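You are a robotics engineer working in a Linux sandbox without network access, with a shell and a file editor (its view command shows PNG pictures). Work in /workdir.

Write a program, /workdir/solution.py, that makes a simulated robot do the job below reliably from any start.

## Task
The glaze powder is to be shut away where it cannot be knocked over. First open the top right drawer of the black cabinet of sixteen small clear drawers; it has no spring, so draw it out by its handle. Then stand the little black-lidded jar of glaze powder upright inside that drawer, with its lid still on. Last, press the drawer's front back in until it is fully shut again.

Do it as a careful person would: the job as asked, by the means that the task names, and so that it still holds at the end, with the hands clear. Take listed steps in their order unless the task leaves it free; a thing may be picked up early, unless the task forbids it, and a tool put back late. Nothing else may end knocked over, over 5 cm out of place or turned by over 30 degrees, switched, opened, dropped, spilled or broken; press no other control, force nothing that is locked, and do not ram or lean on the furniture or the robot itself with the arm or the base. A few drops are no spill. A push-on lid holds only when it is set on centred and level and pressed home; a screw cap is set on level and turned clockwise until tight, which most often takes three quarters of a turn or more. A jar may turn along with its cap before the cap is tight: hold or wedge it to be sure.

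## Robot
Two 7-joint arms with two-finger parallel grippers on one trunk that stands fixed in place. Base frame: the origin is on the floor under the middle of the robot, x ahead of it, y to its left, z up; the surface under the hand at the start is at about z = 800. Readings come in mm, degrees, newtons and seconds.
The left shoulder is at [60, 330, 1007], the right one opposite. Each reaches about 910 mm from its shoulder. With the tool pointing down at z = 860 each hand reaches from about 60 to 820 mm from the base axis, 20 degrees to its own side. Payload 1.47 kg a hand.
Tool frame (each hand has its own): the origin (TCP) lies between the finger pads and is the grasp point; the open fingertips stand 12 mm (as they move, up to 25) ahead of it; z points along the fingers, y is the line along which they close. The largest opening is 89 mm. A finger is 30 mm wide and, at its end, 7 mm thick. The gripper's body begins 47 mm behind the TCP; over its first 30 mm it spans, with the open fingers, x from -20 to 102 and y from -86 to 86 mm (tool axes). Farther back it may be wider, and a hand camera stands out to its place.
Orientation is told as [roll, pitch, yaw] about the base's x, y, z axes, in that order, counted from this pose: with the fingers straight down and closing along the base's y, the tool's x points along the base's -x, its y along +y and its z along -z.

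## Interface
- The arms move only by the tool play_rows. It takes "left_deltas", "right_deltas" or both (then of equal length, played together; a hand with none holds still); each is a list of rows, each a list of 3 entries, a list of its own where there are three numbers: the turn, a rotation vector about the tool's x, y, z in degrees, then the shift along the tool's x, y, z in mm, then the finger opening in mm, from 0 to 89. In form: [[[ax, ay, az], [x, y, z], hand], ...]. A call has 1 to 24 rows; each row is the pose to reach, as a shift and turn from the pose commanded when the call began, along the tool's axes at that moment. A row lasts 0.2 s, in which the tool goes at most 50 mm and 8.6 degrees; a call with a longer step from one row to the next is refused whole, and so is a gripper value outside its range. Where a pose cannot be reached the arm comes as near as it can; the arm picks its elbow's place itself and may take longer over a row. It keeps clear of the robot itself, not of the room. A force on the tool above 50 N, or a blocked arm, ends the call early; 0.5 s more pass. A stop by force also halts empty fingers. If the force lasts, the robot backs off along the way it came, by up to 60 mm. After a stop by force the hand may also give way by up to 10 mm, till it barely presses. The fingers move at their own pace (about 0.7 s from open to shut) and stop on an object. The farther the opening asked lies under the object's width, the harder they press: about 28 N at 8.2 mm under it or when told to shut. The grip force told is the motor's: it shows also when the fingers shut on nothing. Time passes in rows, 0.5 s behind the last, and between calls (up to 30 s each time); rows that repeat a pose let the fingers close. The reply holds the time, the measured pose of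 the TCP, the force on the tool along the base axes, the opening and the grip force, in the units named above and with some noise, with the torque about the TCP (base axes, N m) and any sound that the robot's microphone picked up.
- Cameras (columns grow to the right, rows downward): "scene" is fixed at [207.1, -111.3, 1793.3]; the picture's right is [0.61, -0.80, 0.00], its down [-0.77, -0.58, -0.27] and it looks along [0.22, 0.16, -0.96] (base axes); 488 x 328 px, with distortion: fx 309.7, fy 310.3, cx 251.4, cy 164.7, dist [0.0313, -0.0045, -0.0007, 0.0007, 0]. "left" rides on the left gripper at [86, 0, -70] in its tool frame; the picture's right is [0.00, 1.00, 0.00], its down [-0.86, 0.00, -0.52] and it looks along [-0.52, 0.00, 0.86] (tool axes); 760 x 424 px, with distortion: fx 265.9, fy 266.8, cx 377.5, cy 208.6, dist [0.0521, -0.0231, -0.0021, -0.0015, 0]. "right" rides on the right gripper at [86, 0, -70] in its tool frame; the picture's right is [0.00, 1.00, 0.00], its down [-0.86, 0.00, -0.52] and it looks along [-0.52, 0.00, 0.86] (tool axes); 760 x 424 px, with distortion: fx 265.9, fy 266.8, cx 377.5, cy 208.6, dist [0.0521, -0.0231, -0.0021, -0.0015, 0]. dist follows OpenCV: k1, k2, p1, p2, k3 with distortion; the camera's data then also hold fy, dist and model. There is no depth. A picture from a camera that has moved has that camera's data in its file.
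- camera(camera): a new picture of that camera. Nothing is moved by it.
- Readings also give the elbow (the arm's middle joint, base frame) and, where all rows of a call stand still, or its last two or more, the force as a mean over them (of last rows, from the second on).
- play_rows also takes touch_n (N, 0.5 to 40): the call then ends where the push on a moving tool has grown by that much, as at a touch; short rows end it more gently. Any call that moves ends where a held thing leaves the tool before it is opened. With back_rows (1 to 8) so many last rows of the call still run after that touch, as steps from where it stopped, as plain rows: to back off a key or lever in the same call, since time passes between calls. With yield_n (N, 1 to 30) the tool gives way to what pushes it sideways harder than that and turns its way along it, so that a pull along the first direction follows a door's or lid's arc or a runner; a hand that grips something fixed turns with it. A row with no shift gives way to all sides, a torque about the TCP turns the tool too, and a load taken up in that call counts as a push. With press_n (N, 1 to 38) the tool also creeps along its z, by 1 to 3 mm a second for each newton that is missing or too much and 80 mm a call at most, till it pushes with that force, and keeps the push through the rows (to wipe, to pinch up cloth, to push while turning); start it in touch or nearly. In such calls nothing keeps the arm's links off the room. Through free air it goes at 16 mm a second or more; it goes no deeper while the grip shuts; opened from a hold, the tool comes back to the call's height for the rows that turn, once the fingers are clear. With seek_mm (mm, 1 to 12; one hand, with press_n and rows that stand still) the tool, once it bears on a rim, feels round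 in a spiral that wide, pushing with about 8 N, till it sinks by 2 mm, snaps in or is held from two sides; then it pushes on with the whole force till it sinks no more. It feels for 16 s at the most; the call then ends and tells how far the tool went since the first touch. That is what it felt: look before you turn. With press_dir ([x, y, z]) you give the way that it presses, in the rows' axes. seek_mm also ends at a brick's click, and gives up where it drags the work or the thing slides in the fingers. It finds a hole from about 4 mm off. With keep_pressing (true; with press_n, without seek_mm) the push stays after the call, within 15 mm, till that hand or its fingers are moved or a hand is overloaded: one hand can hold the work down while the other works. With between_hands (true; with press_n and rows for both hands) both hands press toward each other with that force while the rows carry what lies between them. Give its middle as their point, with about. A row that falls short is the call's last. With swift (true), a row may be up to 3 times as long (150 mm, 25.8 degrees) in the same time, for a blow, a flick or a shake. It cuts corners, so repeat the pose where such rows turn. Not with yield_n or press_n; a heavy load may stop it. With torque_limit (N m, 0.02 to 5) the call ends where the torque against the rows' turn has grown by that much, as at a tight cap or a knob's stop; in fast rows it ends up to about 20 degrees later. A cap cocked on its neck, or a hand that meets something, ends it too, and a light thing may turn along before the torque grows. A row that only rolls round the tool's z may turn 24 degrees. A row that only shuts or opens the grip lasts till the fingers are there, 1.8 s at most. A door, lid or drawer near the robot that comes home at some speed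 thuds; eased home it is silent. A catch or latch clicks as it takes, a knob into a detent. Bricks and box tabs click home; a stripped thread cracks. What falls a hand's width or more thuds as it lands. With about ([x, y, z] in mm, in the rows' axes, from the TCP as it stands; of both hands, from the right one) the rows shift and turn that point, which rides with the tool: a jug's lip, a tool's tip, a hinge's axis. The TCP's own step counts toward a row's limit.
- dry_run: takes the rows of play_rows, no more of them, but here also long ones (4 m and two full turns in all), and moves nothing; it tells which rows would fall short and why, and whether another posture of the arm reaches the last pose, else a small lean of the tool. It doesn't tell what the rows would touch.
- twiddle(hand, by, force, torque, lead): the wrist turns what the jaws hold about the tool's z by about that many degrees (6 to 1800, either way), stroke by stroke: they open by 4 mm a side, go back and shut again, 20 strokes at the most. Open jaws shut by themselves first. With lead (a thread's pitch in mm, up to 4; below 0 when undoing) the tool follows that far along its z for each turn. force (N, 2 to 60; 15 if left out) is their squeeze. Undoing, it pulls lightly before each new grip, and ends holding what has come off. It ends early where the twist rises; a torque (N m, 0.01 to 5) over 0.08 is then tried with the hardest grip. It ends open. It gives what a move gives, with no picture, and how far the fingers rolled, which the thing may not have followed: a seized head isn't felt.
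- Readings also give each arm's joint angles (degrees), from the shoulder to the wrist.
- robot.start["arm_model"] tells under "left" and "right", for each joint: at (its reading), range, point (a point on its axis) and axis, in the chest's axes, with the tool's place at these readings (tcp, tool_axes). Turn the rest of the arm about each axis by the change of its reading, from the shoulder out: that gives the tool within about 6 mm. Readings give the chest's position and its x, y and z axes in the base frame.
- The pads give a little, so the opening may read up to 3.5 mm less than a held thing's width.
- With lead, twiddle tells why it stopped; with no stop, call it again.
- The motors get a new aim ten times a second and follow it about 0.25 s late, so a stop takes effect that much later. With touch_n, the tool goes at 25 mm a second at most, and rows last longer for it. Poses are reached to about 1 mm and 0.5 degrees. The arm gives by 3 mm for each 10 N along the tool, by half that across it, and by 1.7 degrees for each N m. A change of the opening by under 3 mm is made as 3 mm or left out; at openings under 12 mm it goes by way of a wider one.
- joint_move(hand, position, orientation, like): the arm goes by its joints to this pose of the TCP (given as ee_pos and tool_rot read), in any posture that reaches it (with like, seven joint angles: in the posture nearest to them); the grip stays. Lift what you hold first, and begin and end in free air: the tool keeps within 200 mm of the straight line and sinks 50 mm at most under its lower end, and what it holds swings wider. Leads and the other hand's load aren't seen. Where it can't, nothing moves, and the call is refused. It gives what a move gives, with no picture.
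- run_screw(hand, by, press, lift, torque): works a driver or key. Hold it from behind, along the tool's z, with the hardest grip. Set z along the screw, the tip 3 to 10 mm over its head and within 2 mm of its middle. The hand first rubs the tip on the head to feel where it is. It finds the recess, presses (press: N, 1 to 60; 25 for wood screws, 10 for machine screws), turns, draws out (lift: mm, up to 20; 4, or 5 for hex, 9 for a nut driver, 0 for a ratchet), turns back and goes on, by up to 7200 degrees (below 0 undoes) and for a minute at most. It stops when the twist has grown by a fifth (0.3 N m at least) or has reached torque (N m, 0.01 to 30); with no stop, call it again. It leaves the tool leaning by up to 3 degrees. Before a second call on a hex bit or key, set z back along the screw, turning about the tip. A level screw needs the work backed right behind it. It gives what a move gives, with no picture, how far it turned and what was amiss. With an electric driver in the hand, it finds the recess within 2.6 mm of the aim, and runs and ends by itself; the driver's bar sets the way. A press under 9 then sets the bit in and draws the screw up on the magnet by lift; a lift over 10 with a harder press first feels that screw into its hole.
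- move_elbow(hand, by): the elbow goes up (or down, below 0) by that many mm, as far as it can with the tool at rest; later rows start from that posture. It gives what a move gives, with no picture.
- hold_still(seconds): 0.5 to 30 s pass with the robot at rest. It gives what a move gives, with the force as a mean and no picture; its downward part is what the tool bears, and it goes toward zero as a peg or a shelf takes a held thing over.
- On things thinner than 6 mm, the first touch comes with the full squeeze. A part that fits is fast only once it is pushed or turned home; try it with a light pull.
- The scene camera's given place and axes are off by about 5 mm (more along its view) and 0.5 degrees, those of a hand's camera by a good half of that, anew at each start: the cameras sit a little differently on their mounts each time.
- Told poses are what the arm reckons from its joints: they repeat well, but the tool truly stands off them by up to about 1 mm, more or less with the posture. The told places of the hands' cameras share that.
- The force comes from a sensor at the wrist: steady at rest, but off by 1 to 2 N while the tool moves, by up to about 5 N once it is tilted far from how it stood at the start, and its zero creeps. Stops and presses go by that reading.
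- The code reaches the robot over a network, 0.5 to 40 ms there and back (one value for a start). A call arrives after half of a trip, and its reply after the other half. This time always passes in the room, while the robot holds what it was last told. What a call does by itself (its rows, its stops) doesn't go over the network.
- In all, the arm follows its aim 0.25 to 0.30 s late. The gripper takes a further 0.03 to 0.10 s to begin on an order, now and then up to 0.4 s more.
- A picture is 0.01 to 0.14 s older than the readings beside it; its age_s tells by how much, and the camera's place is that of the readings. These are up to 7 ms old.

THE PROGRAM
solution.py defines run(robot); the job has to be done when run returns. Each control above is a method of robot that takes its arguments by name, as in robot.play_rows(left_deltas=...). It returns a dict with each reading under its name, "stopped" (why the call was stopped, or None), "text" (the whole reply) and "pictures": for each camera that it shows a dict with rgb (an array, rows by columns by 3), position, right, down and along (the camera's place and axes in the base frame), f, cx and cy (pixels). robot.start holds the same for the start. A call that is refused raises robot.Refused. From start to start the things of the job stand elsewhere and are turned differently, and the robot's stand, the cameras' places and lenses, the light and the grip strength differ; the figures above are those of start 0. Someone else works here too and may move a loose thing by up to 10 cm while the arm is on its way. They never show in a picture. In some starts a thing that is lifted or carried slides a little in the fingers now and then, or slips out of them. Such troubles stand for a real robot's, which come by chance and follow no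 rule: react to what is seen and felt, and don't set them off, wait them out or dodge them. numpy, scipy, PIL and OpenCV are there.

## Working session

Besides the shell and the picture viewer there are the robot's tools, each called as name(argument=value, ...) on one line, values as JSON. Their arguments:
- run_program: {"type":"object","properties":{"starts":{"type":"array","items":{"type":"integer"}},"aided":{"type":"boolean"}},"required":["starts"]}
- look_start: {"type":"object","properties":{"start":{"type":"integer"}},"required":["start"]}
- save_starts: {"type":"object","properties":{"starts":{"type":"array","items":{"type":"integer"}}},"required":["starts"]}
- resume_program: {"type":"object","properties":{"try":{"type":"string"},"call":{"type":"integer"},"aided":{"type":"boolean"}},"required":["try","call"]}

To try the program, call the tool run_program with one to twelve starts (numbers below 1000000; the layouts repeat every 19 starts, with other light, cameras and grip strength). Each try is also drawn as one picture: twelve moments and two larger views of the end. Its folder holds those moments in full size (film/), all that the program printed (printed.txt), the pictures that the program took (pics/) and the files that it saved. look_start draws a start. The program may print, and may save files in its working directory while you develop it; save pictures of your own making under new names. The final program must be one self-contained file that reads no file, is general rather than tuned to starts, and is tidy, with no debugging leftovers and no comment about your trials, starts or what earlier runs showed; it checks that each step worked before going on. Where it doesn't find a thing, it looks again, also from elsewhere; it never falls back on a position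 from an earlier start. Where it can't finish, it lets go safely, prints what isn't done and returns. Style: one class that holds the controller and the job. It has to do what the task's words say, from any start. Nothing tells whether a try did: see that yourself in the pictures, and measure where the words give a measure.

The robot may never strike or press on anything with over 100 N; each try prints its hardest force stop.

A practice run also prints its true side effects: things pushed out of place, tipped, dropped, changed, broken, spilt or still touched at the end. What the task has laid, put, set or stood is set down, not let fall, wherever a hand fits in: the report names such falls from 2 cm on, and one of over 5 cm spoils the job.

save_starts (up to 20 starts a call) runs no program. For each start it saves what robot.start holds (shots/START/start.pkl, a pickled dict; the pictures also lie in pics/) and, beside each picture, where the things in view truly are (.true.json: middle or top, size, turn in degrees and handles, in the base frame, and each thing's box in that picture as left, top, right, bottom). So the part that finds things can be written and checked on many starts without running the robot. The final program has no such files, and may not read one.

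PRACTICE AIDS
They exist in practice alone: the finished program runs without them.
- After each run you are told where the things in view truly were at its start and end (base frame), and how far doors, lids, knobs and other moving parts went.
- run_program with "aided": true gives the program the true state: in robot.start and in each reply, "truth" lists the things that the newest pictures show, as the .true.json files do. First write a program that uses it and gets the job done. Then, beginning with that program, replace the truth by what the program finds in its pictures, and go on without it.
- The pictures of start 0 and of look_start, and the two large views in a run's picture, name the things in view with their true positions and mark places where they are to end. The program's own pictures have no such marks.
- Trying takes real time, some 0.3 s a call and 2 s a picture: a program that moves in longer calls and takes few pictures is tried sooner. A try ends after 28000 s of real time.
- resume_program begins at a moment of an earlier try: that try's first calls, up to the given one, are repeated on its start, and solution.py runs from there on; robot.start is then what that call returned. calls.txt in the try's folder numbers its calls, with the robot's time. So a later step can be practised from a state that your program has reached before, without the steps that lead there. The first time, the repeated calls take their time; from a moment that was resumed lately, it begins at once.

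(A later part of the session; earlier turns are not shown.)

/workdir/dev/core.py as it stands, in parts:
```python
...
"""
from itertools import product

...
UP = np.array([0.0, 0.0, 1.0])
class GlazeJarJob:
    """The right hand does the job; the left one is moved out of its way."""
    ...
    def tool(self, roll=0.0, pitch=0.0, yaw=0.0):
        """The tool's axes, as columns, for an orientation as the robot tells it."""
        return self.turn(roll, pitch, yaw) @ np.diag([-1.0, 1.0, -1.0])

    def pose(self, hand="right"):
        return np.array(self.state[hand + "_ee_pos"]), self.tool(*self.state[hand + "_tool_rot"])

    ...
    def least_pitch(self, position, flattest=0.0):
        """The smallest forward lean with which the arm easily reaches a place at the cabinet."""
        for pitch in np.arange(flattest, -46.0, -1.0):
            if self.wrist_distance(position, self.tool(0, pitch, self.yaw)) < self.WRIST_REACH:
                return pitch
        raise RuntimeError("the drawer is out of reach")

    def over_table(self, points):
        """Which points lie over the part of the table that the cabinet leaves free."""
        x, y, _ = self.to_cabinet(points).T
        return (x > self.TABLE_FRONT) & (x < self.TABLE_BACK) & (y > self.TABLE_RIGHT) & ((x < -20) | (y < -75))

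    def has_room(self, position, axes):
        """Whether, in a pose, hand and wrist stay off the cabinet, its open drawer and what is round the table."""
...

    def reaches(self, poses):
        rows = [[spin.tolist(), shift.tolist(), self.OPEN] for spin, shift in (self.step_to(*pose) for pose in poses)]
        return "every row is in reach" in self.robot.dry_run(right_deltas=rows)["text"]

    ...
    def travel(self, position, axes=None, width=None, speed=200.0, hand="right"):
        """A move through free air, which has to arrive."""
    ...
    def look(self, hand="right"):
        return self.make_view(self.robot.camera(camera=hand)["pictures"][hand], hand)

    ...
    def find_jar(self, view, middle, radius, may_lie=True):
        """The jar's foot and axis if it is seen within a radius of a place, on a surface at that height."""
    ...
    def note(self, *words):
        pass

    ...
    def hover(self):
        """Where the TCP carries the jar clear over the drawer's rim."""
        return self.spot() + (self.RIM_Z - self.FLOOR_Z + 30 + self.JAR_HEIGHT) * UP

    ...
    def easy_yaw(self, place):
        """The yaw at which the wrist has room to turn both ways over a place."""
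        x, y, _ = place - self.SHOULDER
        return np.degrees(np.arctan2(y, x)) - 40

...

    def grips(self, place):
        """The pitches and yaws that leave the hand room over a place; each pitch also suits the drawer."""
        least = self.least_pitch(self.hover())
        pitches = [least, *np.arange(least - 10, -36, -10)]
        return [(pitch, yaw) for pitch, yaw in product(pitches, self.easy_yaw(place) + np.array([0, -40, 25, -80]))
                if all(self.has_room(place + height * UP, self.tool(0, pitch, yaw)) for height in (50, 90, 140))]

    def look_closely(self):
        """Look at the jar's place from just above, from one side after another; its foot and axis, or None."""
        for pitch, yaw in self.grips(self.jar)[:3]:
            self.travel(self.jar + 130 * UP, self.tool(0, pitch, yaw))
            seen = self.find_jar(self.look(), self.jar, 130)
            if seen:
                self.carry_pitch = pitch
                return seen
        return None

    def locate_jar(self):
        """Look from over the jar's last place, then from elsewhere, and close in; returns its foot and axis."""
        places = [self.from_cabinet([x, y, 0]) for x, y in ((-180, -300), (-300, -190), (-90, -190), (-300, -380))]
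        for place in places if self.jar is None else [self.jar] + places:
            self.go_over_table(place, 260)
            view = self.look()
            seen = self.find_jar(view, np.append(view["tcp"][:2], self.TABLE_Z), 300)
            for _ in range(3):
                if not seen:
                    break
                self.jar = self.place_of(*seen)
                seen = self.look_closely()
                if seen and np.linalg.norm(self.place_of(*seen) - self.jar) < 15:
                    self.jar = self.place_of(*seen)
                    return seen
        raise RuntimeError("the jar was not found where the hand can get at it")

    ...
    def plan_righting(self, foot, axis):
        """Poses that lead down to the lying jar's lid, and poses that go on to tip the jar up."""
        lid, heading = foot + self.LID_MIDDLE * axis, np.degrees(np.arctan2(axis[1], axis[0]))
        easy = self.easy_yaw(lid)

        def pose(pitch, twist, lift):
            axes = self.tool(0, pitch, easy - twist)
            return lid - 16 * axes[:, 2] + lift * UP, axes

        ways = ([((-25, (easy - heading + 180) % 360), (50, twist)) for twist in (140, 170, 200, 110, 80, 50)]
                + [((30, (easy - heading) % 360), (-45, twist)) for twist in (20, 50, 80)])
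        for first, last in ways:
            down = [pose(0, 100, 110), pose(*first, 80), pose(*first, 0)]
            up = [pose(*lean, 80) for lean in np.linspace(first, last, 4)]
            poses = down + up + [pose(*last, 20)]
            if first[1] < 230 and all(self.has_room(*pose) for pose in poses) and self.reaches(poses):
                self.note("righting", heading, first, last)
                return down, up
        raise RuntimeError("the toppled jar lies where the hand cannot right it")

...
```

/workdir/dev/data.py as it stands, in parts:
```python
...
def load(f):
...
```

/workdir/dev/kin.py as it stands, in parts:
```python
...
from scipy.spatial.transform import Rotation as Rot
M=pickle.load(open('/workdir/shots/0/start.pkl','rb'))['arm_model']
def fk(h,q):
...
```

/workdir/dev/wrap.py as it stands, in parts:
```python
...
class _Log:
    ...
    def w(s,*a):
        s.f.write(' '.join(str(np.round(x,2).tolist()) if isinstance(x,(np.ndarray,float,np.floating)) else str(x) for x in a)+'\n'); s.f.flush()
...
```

run_program(starts=[303,13,17,5,32,12], aided=true)

```text
start 303: the program ran to its end; ended at 68 s after 36 calls; force stops 0; side effects: none; picture: runs/011_start303/film.png
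truly, at the start (base frame, mm): top right parts cabinet drawer middle [759.0, 24.0, 1048.0], slid to 0.0 (shut 0.0, open 125.0); glaze powder jar middle [561.0, -260.0, 824.0], turned -90.0 degrees; top right parts cabinet drawer inside top [761.0, 24.0, 1031.0], turned -90.0 degrees; model door step middle [717.0, 216.0, 1035.0], turned -99.0 degrees; lid middle [561.0, -260.0, 845.0], turned -90.0 degrees; model cobble middle [716.0, 315.0, 1036.0], turned -86.0 degrees; top third parts cabinet drawer middle [759.0, 121.0, 1048.0], slid to 0.0 (shut 0.0, open 125.0); top second parts cabinet drawer middle [759.0, 218.0, 1048.0], slid to 0.0 (shut 0.0, open 125.0); model plank middle [714.0, 121.0, 959.0], turned -95.0 degrees; model door step middle [760.0, 220.0, 1035.0], turned -83.0 degrees
truly, at the end (base frame, mm): top right parts cabinet drawer middle [759.0, 24.0, 1048.0], slid to -0.0 (shut 0.0, open 125.0); glaze powder jar middle [738.0, 24.0, 1055.0], turned -55.0 degrees; top right parts cabinet drawer inside top [761.0, 24.0, 1031.0], turned -90.0 degrees; lid middle [738.0, 24.0, 1076.0], turned -55.0 degrees; model kerbstone middle [717.0, 24.0, 964.0], turned -82.0 degrees; top third parts cabinet drawer middle [759.0, 121.0, 1048.0], slid to 0.0 (shut 0.0, open 125.0); model plank middle [714.0, 121.0, 959.0], turned -95.0 degrees; second right parts cabinet drawer middle [759.0, 24.0, 975.0], slid to 0.0 (shut 0.0, open 125.0); model kerbstone middle [757.0, 24.0, 964.0], turned -96.0 degrees; model door step middle [717.0, 216.0, 1035.0], turned -99.0 degrees; second third parts cabinet drawer middle [759.0, 121.0, 975.0], slid to 0.0 (shut 0.0, open 125.0); model plank middle [759.0, 124.0, 959.0], turned -90.0 degrees; balsa strip middle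 [719.0, 24.0, 887.0], turned -83.0 degrees; top second parts cabinet drawer middle [759.0, 218.0, 1048.0], slid to 0.0 (shut 0.0, open 125.0); model door step middle [760.0, 220.0, 1035.0], turned -83.0 degrees; third right parts cabinet drawer middle [759.0, 24.0, 902.0], slid to 0.0 (shut 0.0, open 125.0)
truly, parts that move: top right parts cabinet drawer slides from 0 (shut) to 125 (open) mm: 0 at the start, 0 to 120.8 on the way, -0 at the end; top third parts cabinet drawer slides from 0 (shut) to 125 (open) mm: 0 at the start, 0 to 0 on the way, 0 at the end; top second parts cabinet drawer slides from 0 (shut) to 125 (open) mm: 0 at the start, 0 to 0 on the way, 0 at the end; top left parts cabinet drawer slides from 0 (shut) to 125 (open) mm: 0 at the start, 0 to 0 on the way, 0 at the end; second second parts cabinet drawer slides from 0 (shut) to 125 (open) mm: 0 at the start, 0 to 0 on the way, 0 at the end; second right parts cabinet drawer slides from 0 (shut) to 125 (open) mm: 0 at the start, 0 to 0 on the way, 0 at the end; second third parts cabinet drawer slides from 0 (shut) to 125 (open) mm: 0 at the start, 0 to 0 on the way, 0 at the end; third right parts cabinet drawer slides from 0 (shut) to 125 (open) mm: 0 at the start, 0 to 0 on the way, 0 at the end
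Done: the jar stands in the shut drawer.

start 13: the program ran to its end; ended at 70 s after 36 calls; force stops 0; side effects: none; picture: runs/011_start13/film.png
truly, at the start (base frame, mm): top right parts cabinet drawer middle [709.0, 24.0, 1048.0], slid to 0.0 (shut 0.0, open 125.0); glaze powder jar middle [414.0, -260.0, 824.0], turned -90.0 degrees; top right parts cabinet drawer inside top [710.0, 24.0, 1031.0], turned -90.0 degrees; model door step middle [667.0, 217.0, 1035.0], turned -99.0 degrees; top third parts cabinet drawer middle [709.0, 121.0, 1048.0], slid to 0.0 (shut 0.0, open 125.0); top second parts cabinet drawer middle [709.0, 218.0, 1048.0], slid to 0.0 (shut 0.0, open 125.0); model plank middle [664.0, 121.0, 959.0], turned -95.0 degrees; model cobble middle [666.0, 315.0, 1036.0], turned -86.0 degrees; model door step middle [710.0, 220.0, 1035.0], turned -83.0 degrees; cork tile middle [668.0, 218.0, 960.0], turned -97.0 degrees; lid middle [414.0, -260.0, 845.0], turned -90.0 degrees; model kerbstone middle [667.0, 24.0, 964.0], turned -82.0 degrees; marker pen middle [434.0, 100.0, 809.0], turned -80.0 degrees; second third parts cabinet drawer middle [709.0, 121.0, 975.0], slid to 0.0 (shut 0.0, open 125.0); top left parts cabinet drawer middle [709.0, 315.0, 1048.0], slid to 0.0 (shut 0.0, open 125.0); model plank middle [709.0, 124.0, 959.0], turned -90.0 degrees
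truly, at the end (base frame, mm): top right parts cabinet drawer middle [709.0, 24.0, 1048.0], slid to -0.0 (shut 0.0, open 125.0); glaze powder jar middle [687.0, 24.0, 1055.0], turned -61.0 degrees; top right parts cabinet drawer inside top [711.0, 24.0, 1031.0], turned -90.0 degrees; lid middle [687.0, 24.0, 1076.0], turned -61.0 degrees; model kerbstone middle [667.0, 24.0, 964.0], turned -82.0 degrees; top third parts cabinet drawer middle [709.0, 121.0, 1048.0], slid to 0.0 (shut 0.0, open 125.0); model plank middle [664.0, 121.0, 959.0], turned -95.0 degrees; second right parts cabinet drawer middle [709.0, 24.0, 975.0], slid to 0.0 (shut 0.0, open 125.0); model kerbstone middle [707.0, 24.0, 964.0], turned -96.0 degrees; model door step middle [667.0, 217.0, 1035.0], turned -99.0 degrees; second third parts cabinet drawer middle [709.0, 121.0, 975.0], slid to 0.0 (shut 0.0, open 125.0); model plank middle [709.0, 124.0, 959.0], turned -90.0 degrees; balsa strip middle [669.0, 25.0, 887.0], turned -83.0 degrees; top second parts cabinet drawer middle [709.0, 218.0, 1048.0], slid to 0.0 (shut 0.0, open 125.0); model kerbstone middle [751.0, 23.0, 964.0], turned -85.0 degrees; model door step middle [710.0, 220.0, 1035.0], turned -83.0 degrees
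truly, parts that move: top right parts cabinet drawer slides from 0 (shut) to 125 (open) mm: 0 at the start, 0 to 120.6 on the way, -0 at the end; top third parts cabinet drawer slides from 0 (shut) to 125 (open) mm: 0 at the start, 0 to 0 on the way, 0 at the end; top second parts cabinet drawer slides from 0 (shut) to 125 (open) mm: 0 at the start, 0 to 0 on the way, 0 at the end; second third parts cabinet drawer slides from 0 (shut) to 125 (open) mm: 0 at the start, 0 to 0 on the way, 0 at the end; top left parts cabinet drawer slides from 0 (shut) to 125 (open) mm: 0 at the start, 0 to 0 on the way, 0 at the end; second second parts cabinet drawer slides from 0 (shut) to 125 (open) mm: 0 at the start, 0 to 0 on the way, 0 at the end; second left parts cabinet drawer slides from 0 (shut) to 125 (open) mm: 0 at the start, 0 to 0 on the way, 0 at the end; second right parts cabinet drawer slides from 0 (shut) to 125 (open) mm: 0 at the start, 0 to 0 on the way, 0 at the end
Done: the jar stands in the shut drawer.

start 17: the program ran to its end; ended at 69 s after 37 calls; force stops 0; side effects: none; picture: runs/011_start17/film.png
truly, at the start (base frame, mm): top right parts cabinet drawer middle [659.0, 24.0, 1048.0], slid to 0.0 (shut 0.0, open 125.0); glaze powder jar middle [400.0, -185.0, 824.0], turned -90.0 degrees; model door step middle [617.0, 216.0, 1035.0], turned -99.0 degrees; top third parts cabinet drawer middle [659.0, 121.0, 1048.0], slid to 0.0 (shut 0.0, open 125.0); top second parts cabinet drawer middle [659.0, 218.0, 1048.0], slid to 0.0 (shut 0.0, open 125.0); model plank middle [614.0, 121.0, 959.0], turned -95.0 degrees; model door step middle [660.0, 220.0, 1035.0], turned -83.0 degrees; model kerbstone middle [617.0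, 24.0, 964.0], turned -82.0 degrees; model cobble middle [616.0, 315.0, 1036.0], turned -86.0 degrees; cork tile middle [618.0, 218.0, 960.0], turned -97.0 degrees; second third parts cabinet drawer middle [659.0, 121.0, 975.0], slid to 0.0 (shut 0.0, open 125.0); model plank middle [659.0, 124.0, 959.0], turned -90.0 degrees; second right parts cabinet drawer middle [659.0, 24.0, 975.0], slid to 0.0 (shut 0.0, open 125.0); second second parts cabinet drawer middle [659.0, 218.0, 975.0], slid to 0.0 (shut 0.0, open 125.0); model kerbstone middle [657.0, 24.0, 964.0], turned -96.0 degrees; top left parts cabinet drawer middle [659.0, 315.0, 1048.0], slid to 0.0 (shut 0.0, open 125.0)
truly, at the end (base frame, mm): top right parts cabinet drawer middle [659.0, 24.0, 1048.0], slid to -0.0 (shut 0.0, open 125.0); glaze powder jar middle [634.0, 24.0, 1055.0], turned -74.0 degrees; lid middle [634.0, 24.0, 1076.0], turned -74.0 degrees; model kerbstone middle [617.0, 24.0, 964.0], turned -82.0 degrees; top third parts cabinet drawer middle [659.0, 121.0, 1048.0], slid to 0.0 (shut 0.0, open 125.0); model plank middle [614.0, 121.0, 959.0], turned -95.0 degrees; second right parts cabinet drawer middle [659.0, 24.0, 975.0], slid to 0.0 (shut 0.0, open 125.0); model kerbstone middle [657.0, 24.0, 964.0], turned -96.0 degrees; model door step middle [617.0, 216.0, 1035.0], turned -99.0 degrees; second third parts cabinet drawer middle [659.0, 121.0, 975.0], slid to 0.0 (shut 0.0, open 125.0); model plank middle [659.0, 124.0, 959.0], turned -90.0 degrees; balsa strip middle [619.0, 24.0, 887.0], turned -83.0 degrees; top second parts cabinet drawer middle [659.0, 218.0, 1048.0], slid to 0.0 (shut 0.0, open 125.0); model door step middle [660.0, 220.0, 1035.0], turned -83.0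 degrees; third right parts cabinet drawer middle [659.0, 24.0, 902.0], slid to 0.0 (shut 0.0, open 125.0); cork tile middle [618.0, 218.0, 960.0], turned -97.0 degrees
truly, parts that move: top right parts cabinet drawer slides from 0 (shut) to 125 (open) mm: 0 at the start, 0 to 120.4 on the way, -0 at the end; top third parts cabinet drawer slides from 0 (shut) to 125 (open) mm: 0 at the start, 0 to 0 on the way, 0 at the end; top second parts cabinet drawer slides from 0 (shut) to 125 (open) mm: 0 at the start, 0 to 0 on the way, 0 at the end; second third parts cabinet drawer slides from 0 (shut) to 125 (open) mm: 0 at the start, 0 to 0 on the way, 0 at the end; second right parts cabinet drawer slides from 0 (shut) to 125 (open) mm: 0 at the start, 0 to 0 on the way, 0 at the end; second second parts cabinet drawer slides from 0 (shut) to 125 (open) mm: 0 at the start, 0 to 0 on the way, 0 at the end; top left parts cabinet drawer slides from 0 (shut) to 125 (open) mm: 0 at the start, 0 to 0 on the way, 0 at the end; second left parts cabinet drawer slides from 0 (shut) to 125 (open) mm: 0 at the start, 0 to 0 on the way, 0 at the end
Done: the jar stands in the shut drawer.

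start 5: the program ran to its end; ended at 70 s after 36 calls; force stops 0; side effects: none; picture: runs/011_start5/film.png
truly, at the start (base frame, mm): top right parts cabinet drawer middle [609.0, 24.0, 1048.0], slid to 0.0 (shut 0.0, open 125.0); glaze powder jar middle [430.0, -260.0, 824.0], turned -90.0 degrees; model door step middle [567.0, 216.0, 1035.0], turned -99.0 degrees; top third parts cabinet drawer middle [609.0, 121.0, 1048.0], slid to 0.0 (shut 0.0, open 125.0); top second parts cabinet drawer middle [609.0, 218.0, 1048.0], slid to 0.0 (shut 0.0, open 125.0); model door step middle [610.0, 220.0, 1035.0], turned -83.0 degrees; model plank middle [564.0, 121.0, 959.0], turned -95.0 degrees; model cobble middle [566.0, 315.0, 1036.0], turned -86.0 degrees; cork tile middle [568.0, 218.0, 960.0], turned -97.0 degrees; model kerbstone middle [567.0, 24.0, 964.0], turned -82.0 degrees; second third parts cabinet drawer middle [609.0, 121.0, 975.0], slid to 0.0 (shut 0.0, open 125.0); top left parts cabinet drawer middle [609.0, 315.0, 1048.0], slid to 0.0 (shut 0.0, open 125.0); second second parts cabinet drawer middle [609.0, 218.0, 975.0], slid to 0.0 (shut 0.0, open 125.0); second right parts cabinet drawer middle [609.0, 24.0, 975.0], slid to 0.0 (shut 0.0, open 125.0); model coping stone middle [565.0, 313.0, 962.0], turned -98.0 degrees; model floor tile middle [569.0, 124.0, 887.0], turned -89.0 degrees
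truly, at the end (base frame, mm): top right parts cabinet drawer middle [609.0, 24.0, 1048.0], slid to -0.0 (shut 0.0, open 125.0); glaze powder jar middle [583.0, 24.0, 1055.0], turned -58.0 degrees; lid middle [583.0, 24.0, 1076.0], turned -58.0 degrees; model kerbstone middle [567.0, 24.0, 964.0], turned -82.0 degrees; top third parts cabinet drawer middle [609.0, 121.0, 1048.0], slid to 0.0 (shut 0.0, open 125.0); model plank middle [564.0, 121.0, 959.0], turned -95.0 degrees; second right parts cabinet drawer middle [609.0, 24.0, 975.0], slid to 0.0 (shut 0.0, open 125.0); model kerbstone middle [607.0, 24.0, 964.0], turned -96.0 degrees; model door step middle [567.0, 216.0, 1035.0], turned -99.0 degrees; second third parts cabinet drawer middle [609.0, 121.0, 975.0], slid to 0.0 (shut 0.0, open 125.0); model plank middle [609.0, 124.0, 959.0], turned -90.0 degrees; model cobble middle [566.0, 315.0, 1036.0], turned -86.0 degrees; balsa strip middle [569.0, 24.0, 887.0], turned -83.0 degrees; top second parts cabinet drawer middle [609.0, 218.0, 1048.0], slid to 0.0 (shut 0.0, open 125.0); model door step middle [610.0, 220.0, 1035.0], turned -83.0 degrees; top left parts cabinet drawer middle [609.0, 315.0, 1048.0], slid to 0.0 (shut 0.0, open 125.0)
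truly, parts that move: top right parts cabinet drawer slides from 0 (shut) to 125 (open) mm: 0 at the start, 0 to 119.4 on the way, -0 at the end; top third parts cabinet drawer slides from 0 (shut) to 125 (open) mm: 0 at the start, 0 to 0 on the way, 0 at the end; top second parts cabinet drawer slides from 0 (shut) to 125 (open) mm: 0 at the start, 0 to 0 on the way, 0 at the end; second third parts cabinet drawer slides from 0 (shut) to 125 (open) mm: 0 at the start, 0 to 0 on the way, 0 at the end; top left parts cabinet drawer slides from 0 (shut) to 125 (open) mm: 0 at the start, 0 to 0 on the way, 0 at the end; second second parts cabinet drawer slides from 0 (shut) to 125 (open) mm: 0 at the start, 0 to 0 on the way, 0 at the end; second right parts cabinet drawer slides from 0 (shut) to 125 (open) mm: 0 at the start, 0 to 0 on the way, 0 at the end; second left parts cabinet drawer slides from 0 (shut) to 125 (open) mm: 0 at the start, 0 to 0 on the way, 0 at the end
Done: the jar stands in the shut drawer.

start 32: the program ran to its end; ended at 69 s after 36 calls; force stops 0; side effects: none; picture: runs/011_start32/film.png
truly, at the start (base frame, mm): top right parts cabinet drawer middle [709.0, 24.0, 1048.0], slid to 0.0 (shut 0.0, open 125.0); glaze powder jar middle [414.0, -260.0, 824.0], turned -90.0 degrees; top right parts cabinet drawer inside top [711.0, 24.0, 1031.0], turned -90.0 degrees; lid middle [414.0, -260.0, 845.0], turned -90.0 degrees; record board middle [444.0, -120.0, 801.0], turned -86.0 degrees; model kerbstone middle [667.0, 24.0, 964.0], turned -82.0 degrees; model door step middle [667.0, 216.0, 1035.0], turned -99.0 degrees
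truly, at the end (base frame, mm): top right parts cabinet drawer middle [709.0, 24.0, 1048.0], slid to -0.0 (shut 0.0, open 125.0); glaze powder jar middle [682.0, 24.0, 1055.0], turned -62.0 degrees; lid middle [682.0, 24.0, 1076.0], turned -62.0 degrees; model kerbstone middle [667.0, 24.0, 964.0], turned -82.0 degrees; top third parts cabinet drawer middle [709.0, 121.0, 1048.0], slid to 0.0 (shut 0.0, open 125.0); model plank middle [664.0, 121.0, 959.0], turned -95.0 degrees; second right parts cabinet drawer middle [709.0, 24.0, 975.0], slid to 0.0 (shut 0.0, open 125.0); model kerbstone middle [707.0, 24.0, 964.0], turned -96.0 degrees; model door step middle [667.0, 216.0, 1035.0], turned -99.0 degrees; second third parts cabinet drawer middle [709.0, 121.0, 975.0], slid to 0.0 (shut 0.0, open 125.0); model plank middle [709.0, 124.0, 959.0], turned -90.0 degrees; balsa strip middle [669.0, 24.0, 887.0], turned -83.0 degrees; top second parts cabinet drawer middle [709.0, 218.0, 1048.0], slid to 0.0 (shut 0.0, open 125.0); model kerbstone middle [751.0, 23.0, 964.0], turned -85.0 degrees; model door step middle [710.0, 220.0, 1035.0], turned -83.0 degrees; cork tile middle [668.0, 218.0, 960.0], turned -97.0 degrees
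truly, parts that move: top right parts cabinet drawer slides from 0 (shut) to 125 (open) mm: 0 at the start, 0 to 119.1 on the way, -0 at the end; top second parts cabinet drawer slides from 0 (shut) to 125 (open) mm: 0 at the start, 0 to 0 on the way, 0 at the end; top left parts cabinet drawer slides from 0 (shut) to 125 (open) mm: 0 at the start, 0 to 0 on the way, 0 at the end; top third parts cabinet drawer slides from 0 (shut) to 125 (open) mm: 0 at the start, 0 to 0 on the way, 0 at the end; second second parts cabinet drawer slides from 0 (shut) to 125 (open) mm: 0 at the start, 0 to 0 on the way, 0 at the end; second left parts cabinet drawer slides from 0 (shut) to 125 (open) mm: 0 at the start, 0 to 0 on the way, 0 at the end; second right parts cabinet drawer slides from 0 (shut) to 125 (open) mm: 0 at the start, 0 to 0 on the way, 0 at the end; second third parts cabinet drawer slides from 0 (shut) to 125 (open) mm: 0 at the start, 0 to 0 on the way, 0 at the end
Done: the jar stands in the shut drawer.

start 12: the program ran to its end; ended at 69 s after 36 calls; force stops 0; side effects: none; picture: runs/011_start12/film.png
truly, at the start (base frame, mm): top right parts cabinet drawer middle [709.0, 24.0, 1048.0], slid to 0.0 (shut 0.0, open 125.0); glaze powder jar middle [450.0, -153.0, 824.0], turned -90.0 degrees; top right parts cabinet drawer inside top [710.0, 24.0, 1031.0], turned -90.0 degrees; model door step middle [667.0, 217.0, 1035.0], turned -99.0 degrees; top third parts cabinet drawer middle [709.0, 121.0, 1048.0], slid to 0.0 (shut 0.0, open 125.0); lid middle [450.0, -153.0, 845.0], turned -90.0 degrees; top second parts cabinet drawer middle [709.0, 218.0, 1048.0], slid to 0.0 (shut 0.0, open 125.0); model plank middle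 [664.0, 121.0, 959.0], turned -95.0 degrees; model door step middle [710.0, 220.0, 1035.0], turned -83.0 degrees; model cobble middle [666.0, 315.0, 1036.0], turned -86.0 degrees; model kerbstone middle [667.0, 24.0, 964.0], turned -82.0 degrees; cork tile middle [668.0, 218.0, 960.0], turned -97.0 degrees; second third parts cabinet drawer middle [709.0, 121.0, 975.0], slid to 0.0 (shut 0.0, open 125.0); model plank middle [709.0, 124.0, 959.0], turned -90.0 degrees; second right parts cabinet drawer middle [709.0, 24.0, 975.0], slid to 0.0 (shut 0.0, open 125.0); top left parts cabinet drawer middle [709.0, 315.0, 1048.0], slid to 0.0 (shut 0.0, open 125.0)
truly, at the end (base frame, mm): top right parts cabinet drawer middle [709.0, 24.0, 1048.0], slid to -0.0 (shut 0.0, open 125.0); glaze powder jar middle [682.0, 25.0, 1055.0], turned -74.0 degrees; top right parts cabinet drawer inside top [711.0, 24.0, 1031.0], turned -90.0 degrees; lid middle [682.0, 25.0, 1076.0], turned -74.0 degrees; model kerbstone middle [667.0, 24.0, 964.0], turned -82.0 degrees; top third parts cabinet drawer middle [709.0, 121.0, 1048.0], slid to 0.0 (shut 0.0, open 125.0); model plank middle [664.0, 121.0, 959.0], turned -95.0 degrees; second right parts cabinet drawer middle [709.0, 24.0, 975.0], slid to 0.0 (shut 0.0, open 125.0); model kerbstone middle [707.0, 24.0, 964.0], turned -96.0 degrees; model door step middle [667.0, 217.0, 1035.0], turned -99.0 degrees; second third parts cabinet drawer middle [709.0, 121.0, 975.0], slid to 0.0 (shut 0.0, open 125.0); model plank middle [709.0, 124.0, 959.0], turned -90.0 degrees; top second parts cabinet drawer middle [709.0, 218.0, 1048.0], slid to 0.0 (shut 0.0, open 125.0); balsa strip middle [669.0, 25.0, 887.0], turned -83.0 degrees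; model door step middle [710.0, 220.0, 1035.0], turned -83.0 degrees; cork tile middle [668.0, 218.0, 960.0], turned -97.0 degrees
truly, parts that move: top right parts cabinet drawer slides from 0 (shut) to 125 (open) mm: 0 at the start, 0 to 120.5 on the way, -0 at the end; top third parts cabinet drawer slides from 0 (shut) to 125 (open) mm: 0 at the start, 0 to 0 on the way, 0 at the end; top second parts cabinet drawer slides from 0 (shut) to 125 (open) mm: 0 at the start, 0 to 0 on the way, 0 at the end; second third parts cabinet drawer slides from 0 (shut) to 125 (open) mm: 0 at the start, 0 to 0 on the way, 0 at the end; second right parts cabinet drawer slides from 0 (shut) to 125 (open) mm: 0 at the start, 0 to 0 on the way, 0 at the end; top left parts cabinet drawer slides from 0 (shut) to 125 (open) mm: 0 at the start, 0 to 0 on the way, 0 at the end; second second parts cabinet drawer slides from 0 (shut) to 125 (open) mm: 0 at the start, 0 to 0 on the way, 0 at the end; second left parts cabinet drawer slides from 0 (shut) to 125 (open) mm: 0 at the start, 0 to 0 on the way, 0 at the end
Done: the jar stands in the shut drawer.
```

```bash
cd /workdir; for d in runs/011_*; do echo $d; grep "note" $d/log.txt | grep -v scores | sed 's/   note //' | tr '\n' ';'; echo; done; sed -n '14,60p' runs/011_start32/log.txt | cut -c1-200
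```

```text
runs/011_start12
jar [450.14, -154.84, 800.0] [0.0, 0.0, 1.0] 0.73 0.9;cabinet [639.84, 23.65, 1058.24, 0.33];shut_x -5.48;jar [451.3, -153.53, 800.0] [0.0, 0.0, 1.0] 0.58 0.9;jar [451.93, -153.24, 800.0] [0.0, 0.0, 1.0] 0.71 0.88;set 50.06;jar [562.66, 25.32, 1031.24] [0.0, 0.0, 1.0] 0.78 0.96;depth -5.3;
runs/011_start13
jar [412.4, -260.21, 800.0] [0.0, 0.0, 1.0] 0.59 0.92;cabinet [639.05, 21.88, 1055.93, 0.21];shut_x -4.59;jar [412.57, -259.78, 800.0] [0.0, 0.0, 1.0] 0.61 0.93;jar [413.42, -260.03, 800.0] [0.0, 0.0, 1.0] 0.78 0.93;set 54.57;jar [568.81, 23.19, 1028.93] [0.0, 0.0, 1.0] 0.91 0.95;depth -4.01;
runs/011_start17
jar [401.62, -185.74, 800.0] [0.0, 0.0, 1.0] 0.57 0.93;cabinet [591.53, 22.59, 1057.69, 0.05];shut_x -6.68;jar [401.37, -185.42, 800.0] [0.0, 0.0, 1.0] 0.64 0.94;jar [400.81, -185.74, 800.0] [0.0, 0.0, 1.0] 0.92 0.93;jar [398.74, -184.9, 800.0] [0.0, 0.0, 1.0] 0.42 0.82;set 57.21;jar [515.84, 23.43, 1030.69] [0.0, 0.0, 1.0] 0.91 0.97;depth -6.6;
runs/011_start303
jar [559.36, -259.4, 800.0] [0.0, 0.0, 1.0] 0.85 0.94;cabinet [689.44, 22.56, 1058.07, 0.16];shut_x -4.48;jar [561.22, -259.94, 800.0] [0.0, 0.0, 1.0] 0.64 0.92;jar [561.59, -260.46, 800.0] [0.0, 0.0, 1.0] 0.71 0.87;jar [562.31, -260.63, 800.0] [0.0, 0.0, 1.0] 0.46 0.87;set 54.93;jar [618.97, 23.75, 1031.07] [0.0, 0.0, 1.0] 0.92 0.94;depth -4.0;
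runs/011_start32
jar [413.72, -259.51, 800.0] [0.0, 0.0, 1.0] 0.75 0.93;cabinet [639.15, 23.53, 1057.45, 0.02];shut_x -4.5;jar [414.16, -259.39, 800.0] [0.0, 0.0, 1.0] 0.62 0.92;jar [414.55, -259.61, 800.0] [0.0, 0.0, 1.0] 0.76 0.9;set 54.45;jar [565.29, 25.24, 1030.45] [0.0, 0.0, 1.0] 0.81 0.94;depth -4.42;
runs/011_start5
jar [429.91, -259.09, 800.0] [0.0, 0.0, 1.0] 0.62 0.93;cabinet [539.94, 22.95, 1058.81, 0.04];shut_x -4.88;jar [431.6, -260.34, 800.0] [0.0, 0.0, 1.0] 0.64 0.93;jar [431.77, -260.94, 800.0] [0.0, 0.0, 1.0] 0.83 0.93;jar [430.54, -260.64, 800.0] [0.0, 0.0, 1.0] 0.45 0.71;set 52.49;jar [464.61, 23.62, 1031.81] [0.0, 0.0, 1.0] 0.92 0.97;depth -4.4;
10 travel<open_drawer 21.5 [463.8, 25.2, 1084.5] [-2.7, -28.5, -0.4] F [0.5, -0.2, 0.1] w 72.0 q [66, -2, -16, 107, -28, 61, -118] | J [414.0, -260.0, 824.0] 0 D 119.1   
11 travel<open_drawer 22.8 [463.9, 25.4, 1164.9] [-2.7, -28.5, -0.4] F [0.3, -0.3, 0.0] w 72.0 q [66, -1, -14, 93, -25, 73, -124] | J [414.0, -260.0, 824.0] 0 D 119.1   
12 travel<go_over_table<locate_jar<stow_jar 23.8 [463.9, 25.4, 1164.5] [-2.7, -28.5, -0.4] F [0.3, -0.3, 0.0] w 72.0 q [66, -1, -14, 93, -25, 73, -123] | J [414.0, -260.0, 824.0] 0 D 119.1   
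13 travel<go_over_table<locate_jar<stow_jar 25.6 [464.4, -165.3, 1164.4] [-2.7, -28.5, -0.4] F [0.5, 0.1, 0.3] w 88.8 q [60, -28, -22, 118, -32, 70, -134] | J [414.0, -260.0, 824.0] 0 D 119.1   
14 travel<go_over_table<locate_jar<stow_jar 27.5 [414.3, -260.1, 1060.2] [-0.1, 0.3, -28.6] F [0.2, 0.1, 0.2] w 88.8 q [53, -28, -33, 123, -15, 81, -126] | J [414.0, -260.0, 824.0] 0 D 119.1   
15 CAM right look<locate_jar<stow_jar | J [414.0, -260.0, 824.0] 0 D 119.1
   note scores 57262 0.62
   note jar [414.16, -259.39, 800.0] [0.0, 0.0, 1.0] 0.62 0.92
16 travel<look_closely<locate_jar<stow_jar 30.2 [413.9, -259.2, 930.1] [-0.1, -21.1, -28.8] F [0.0, 0.1, 0.4] w 88.8 q [45, -31, -25, 154, -40, 48, -104] | J [414.0, -260.0, 824.0] 0 D 119.1   
17 CAM right look<look_closely<locate_jar<stow_jar | J [414.0, -260.0, 824.0] 0 D 119.1
   note scores 23996 0.76
   note jar [414.55, -259.61, 800.0] [0.0, 0.0, 1.0] 0.76 0.9
18 travel<pick_jar<stow_jar 31.6 [414.9, -259.6, 899.8] [-0.2, -21.1, -28.8] F [0.4, 0.1, 0.1] w 88.8 q [44, -27, -27, 156, -43, 42, -102] | J [414.0, -260.0, 824.0] 0 D 119.1   
19 feel<pick_jar<stow_jar 34.4 [415.3, -259.7, 851.3] [-0.2, -21.1, -28.8] F [0.3, 0.0, 0.0] w 88.8 q [42, -18, -28, 158, -49, 31, -96] | J [414.0, -260.0, 824.0] 0 D 119.1   
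20 CAM right look<pick_jar<stow_jar | J [414.0, -260.0, 824.0] 0 D 119.1
   note scores 485 0.3
21 fingers<pick_jar<stow_jar 36.4 [415.3, -259.6, 851.3] [-0.1, -21.1, -28.8] F [0.5, 0.1, -0.1] w 38.0 q [42, -18, -28, 158, -49, 31, -96] | J [414.0, -260.0, 824.0] 0 D 119.1   
22 carry_jar<stow_jar 38.1 [415.1, -259.8, 896.3] [-0.1, -21.1, -28.8] F [0.3, -0.3, -0.4] w 38.0 q [45, -27, -28, 156, -44, 41, -101] | J [414.0, -260.0, 869.0] 0 D 119.1   
23 carry_jar<stow_jar 39.9 [413.7, -259.4, 950.5] [0.1, -20.9, 0.0] F [0.3, -0.2, -0.3] w 38.0 q [50, -42, -35, 156, -42, 47, -136] | J [412.0, -260.0, 923.0] 0 D 119.1   
24 carry_jar<stow_jar 42.3 [413.9, -258.6, 1170.8] [-0.1, -21.3, 0.0] F [0.3, -0.1, -0.4] w 38.0 q [55, -42, -23, 121, -28, 81, -145] | J [413.0, -259.0, 1143.0] 0 D 119.1   
25 carry_jar<stow_jar 45.2 [563.7, 25.0, 1171.2] [-0.1, -21.2, 0.0] F [0.4, -0.4, -0.5] w 36.8 q [58, 19, -24, 67, -5, 78, -144] | J [564.0, 24.0, 1141.0] 0 D 119.1   
26 feel<set_down<carry_jar<stow_jar 50.4 [563.9, 25.3, 1084.9] [-0.1, -21.2, 0.0] F [0.2, -0.6, 0.5] w 36.8 q [62, 15, -26, 86, -7, 63, -140] | J [564.0, 24.0, 1055.0] 0 D 118.3 STOP in row 23 (right 
   note set 54.45
27 fingers<carry_jar<stow_jar 51.9 [563.9, 25.3, 1085.0] [-0.1, -21.2, 0.0] F [0.3, -0.5, 0.0] w 45.6 q [62, 15, -26, 86, -7, 63, -140] | J [564.0, 24.0, 1055.0] 0 D 118.3   
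28 travel<stands_in_drawer<stow_jar 54.3 [563.4, 25.4, 1171.2] [0.1, -20.9, 0.0] F [0.1, -0.3, -0.1] w 45.6 q [58, 19, -25, 66, -4, 79, -144] | J [564.0, 24.0, 1055.0] 0 D 118.3   
29 travel<stands_in_drawer<stow_jar 55.2 [565.0, 25.2, 1150.9] [0.1, -20.9, 0.0] F [0.3, -0.2, 0.2] w 88.8 q [58, 18, -24, 72, -5, 75, -143] | J [564.0, 24.0, 1055.0] 0 D 118.3   
30 CAM right look<stands_in_drawer<stow_jar | J [564.0, 24.0, 1055.0] 0 D 118.3
   note scores 10014 0.81
   note jar [565.29, 25.24, 1030.45] [0.0, 0.0, 1.0] 0.81 0.94
31 travel<shut_drawer 56.8 [454.8, 24.5, 1151.5] [0.2, -28.1, 0.1] F [0.5, 0.1, -0.1] w 0.0 q [69, -5, -18, 100, -25, 68, -123] | J [564.0, 24.0, 1055.0] 0 D 118.3   
32 travel<shut_drawer 58.4 [470.7, 24.6, 1092.7] [0.1, -27.9, 0.1] F [0.3, -0.3, 0.0] w 0.0 q [68, -3, -19, 107, -25, 59, -122] | J [564.0, 24.0, 1055.0] 0 D 118.3   
33 feel<feel_front<shut_drawer 63.7 [589.6, 26.2, 1094.5] [0.1, -27.9, 0.1] F [0.2, -0.1, 0.3] w 0.0 q [62, 16, -27, 87, -11, 57, -139] | J [662.0, 24.0, 1055.0] 0 D 20.3   
34 feel<feel_front<shut_drawer 65.1 [599.9, 24.6, 1094.5] [0.1, -27.9, 0.1] F [0.3, 0.0, 0.0] w 0.0 q [61, 18, -27, 85, -10, 57, -140] | J [673.0, 24.0, 1055.0] 0 D 9.9   
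35 feel<feel_front<shut_drawer 67.3 [610.1, 25.5, 1093.3] [0.1, -27.9, 0.1] F [-0.1, -0.1, -0.3] w 0.0 q [59, 19, -27, 83, -8, 57, -141] | J [682.0, 24.0, 1055.0] 0 D -0.0 STOP in row 8 (right hand): 
   note depth -4.42
36 travel<shut_drawer 68.6 [509.2, 25.2, 1127.6] [0.2, -28.0, 0.2] F [0.3, -0.5, 0.0] w 0.0 q [68, 3, -24, 96, -21, 62, -129] | J [682.0, 24.0, 1055.0] 0 D -0.0   
```

View /workdir/runs/011_start303/film.png

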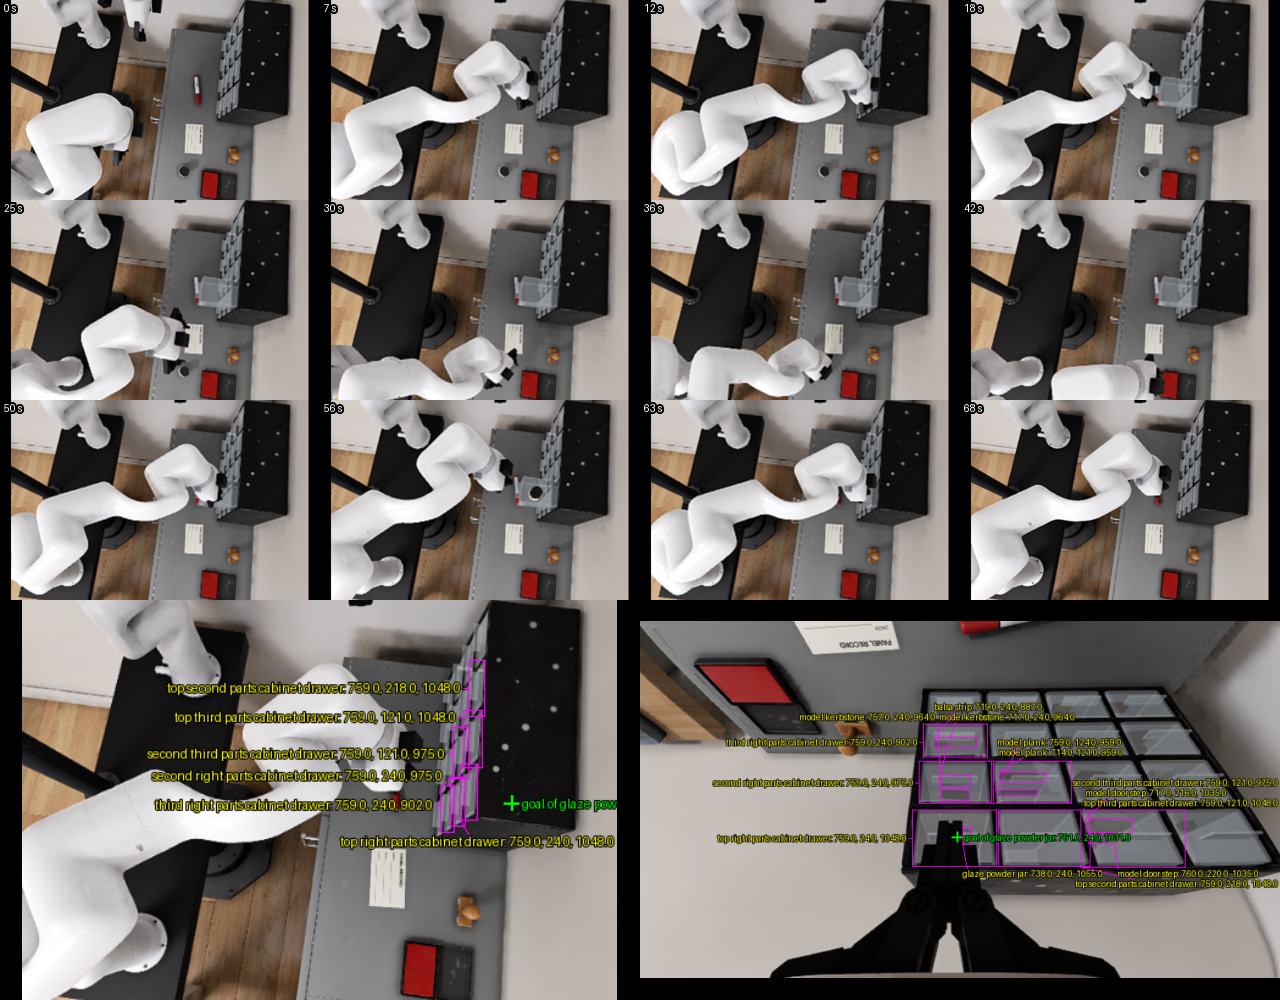

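```bash
cd /workdir; python - <<'E'
s=open('dev/core.py').read()
a=s.index('    def grips(self'); b=s.index('    def locate_jar(self')
s=s[:a]+'''    def grips(self, place):
        """Yield the pitches and yaws that the hand can take over a place; each pitch also suits the drawer."""
        least = self.least_pitch(self.hover())
        yaws = self.easy_yaw(place) + np.array([0, -40, 25, -80])
        for pitch, yaw in product([least, *np.arange(least - 10, -36, -10)], yaws):
            if self.can_take([(place + height * UP, self.tool(0, pitch, yaw)) for height in (130, 90, 50)]):
                yield pitch, yaw

    def look_closely(self):
        """Look at the jar's place from just above, from one side after another; its foot and axis, or None."""
        for pitch, yaw in islice(self.grips(self.jar), 3):
            self.travel(self.jar + 130 * UP, self.tool(0, pitch, yaw))
            seen = self.find_jar(self.look(), self.jar, 130)
            if seen:
                self.carry_pitch = pitch
                return seen
        return None

'''+s[b:]
s=s.replace("from itertools import product","from itertools import islice, product")
s=s.replace('''    def reaches(self, poses):
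        rows =''','''    def can_take(self, poses):
        """Whether the right hand has room in each of a series of poses, and the arm reaches them all."""
        if not all(self.has_room(*pose) for pose in poses):
            return False
        rows =''')
s=s.replace('''            poses = down + up + [pose(*last, 20)]
            if first[1] < 230 and all(self.has_room(*pose) for pose in poses) and self.reaches(poses):
''','''            if first[1] < 230 and self.can_take(down + up + [pose(*last, 20)]):
''')
open('dev/core.py','w').write(s)
import pickle
print([tuple(r) for r in pickle.load(open('/workdir/shots/0/start.pkl','rb'))['arm_model']['right']['range']])
E
cat > dev/moved.py <<'E'

class _Moved(GlazeJarJob):
    """dev only: makes the remembered place wrong, as if the jar had been moved"""
    def off(s,r):
        while True:
            t=s.rng.uniform(0,6.283); p=s.jar+r*np.array([np.cos(t),np.sin(t),0])
            if s.over_table(p) and s.has_room(p+50*UP,s.pose()[1]) and s.has_room(p+130*UP,s.pose()[1]): break
        s.note('=== wrong by',p-s.jar); s.jar=p
    def look_closely(s):
        if s.A: s.off(s.A.pop())
        return GlazeJarJob.look_closely(s)
    def pick_jar(s):
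        if s.B: s.off(s.B.pop())
        try: return GlazeJarJob.pick_jar(s)
        except RuntimeError as e: s.note('=== ERR',e); raise
    def stow_jar(s):
        s.jar=None
        GlazeJarJob.stow_jar(s)
def run(robot):
    lg=_Log(robot); job=_Moved(lg); lg.job=job; job.note=lambda *a: lg.w('   note',*a)
    job.rng=np.random.default_rng(int(robot.start['right_ee_pos'][0]*10)); job.A=[100]; job.B=[20,35,50,60,100]; job.run()
E
cat dev/core.py dev/wrap.py dev/moved.py > solution.py; python -c "import solution"
```

```text
[(-175.0, 175.0), (-116.0, 118.0), (-175.0, 175.0), (-3.0, 181.0), (-175.0, 175.0), (-95.0, 178.0), (-175.0, 175.0)]
```

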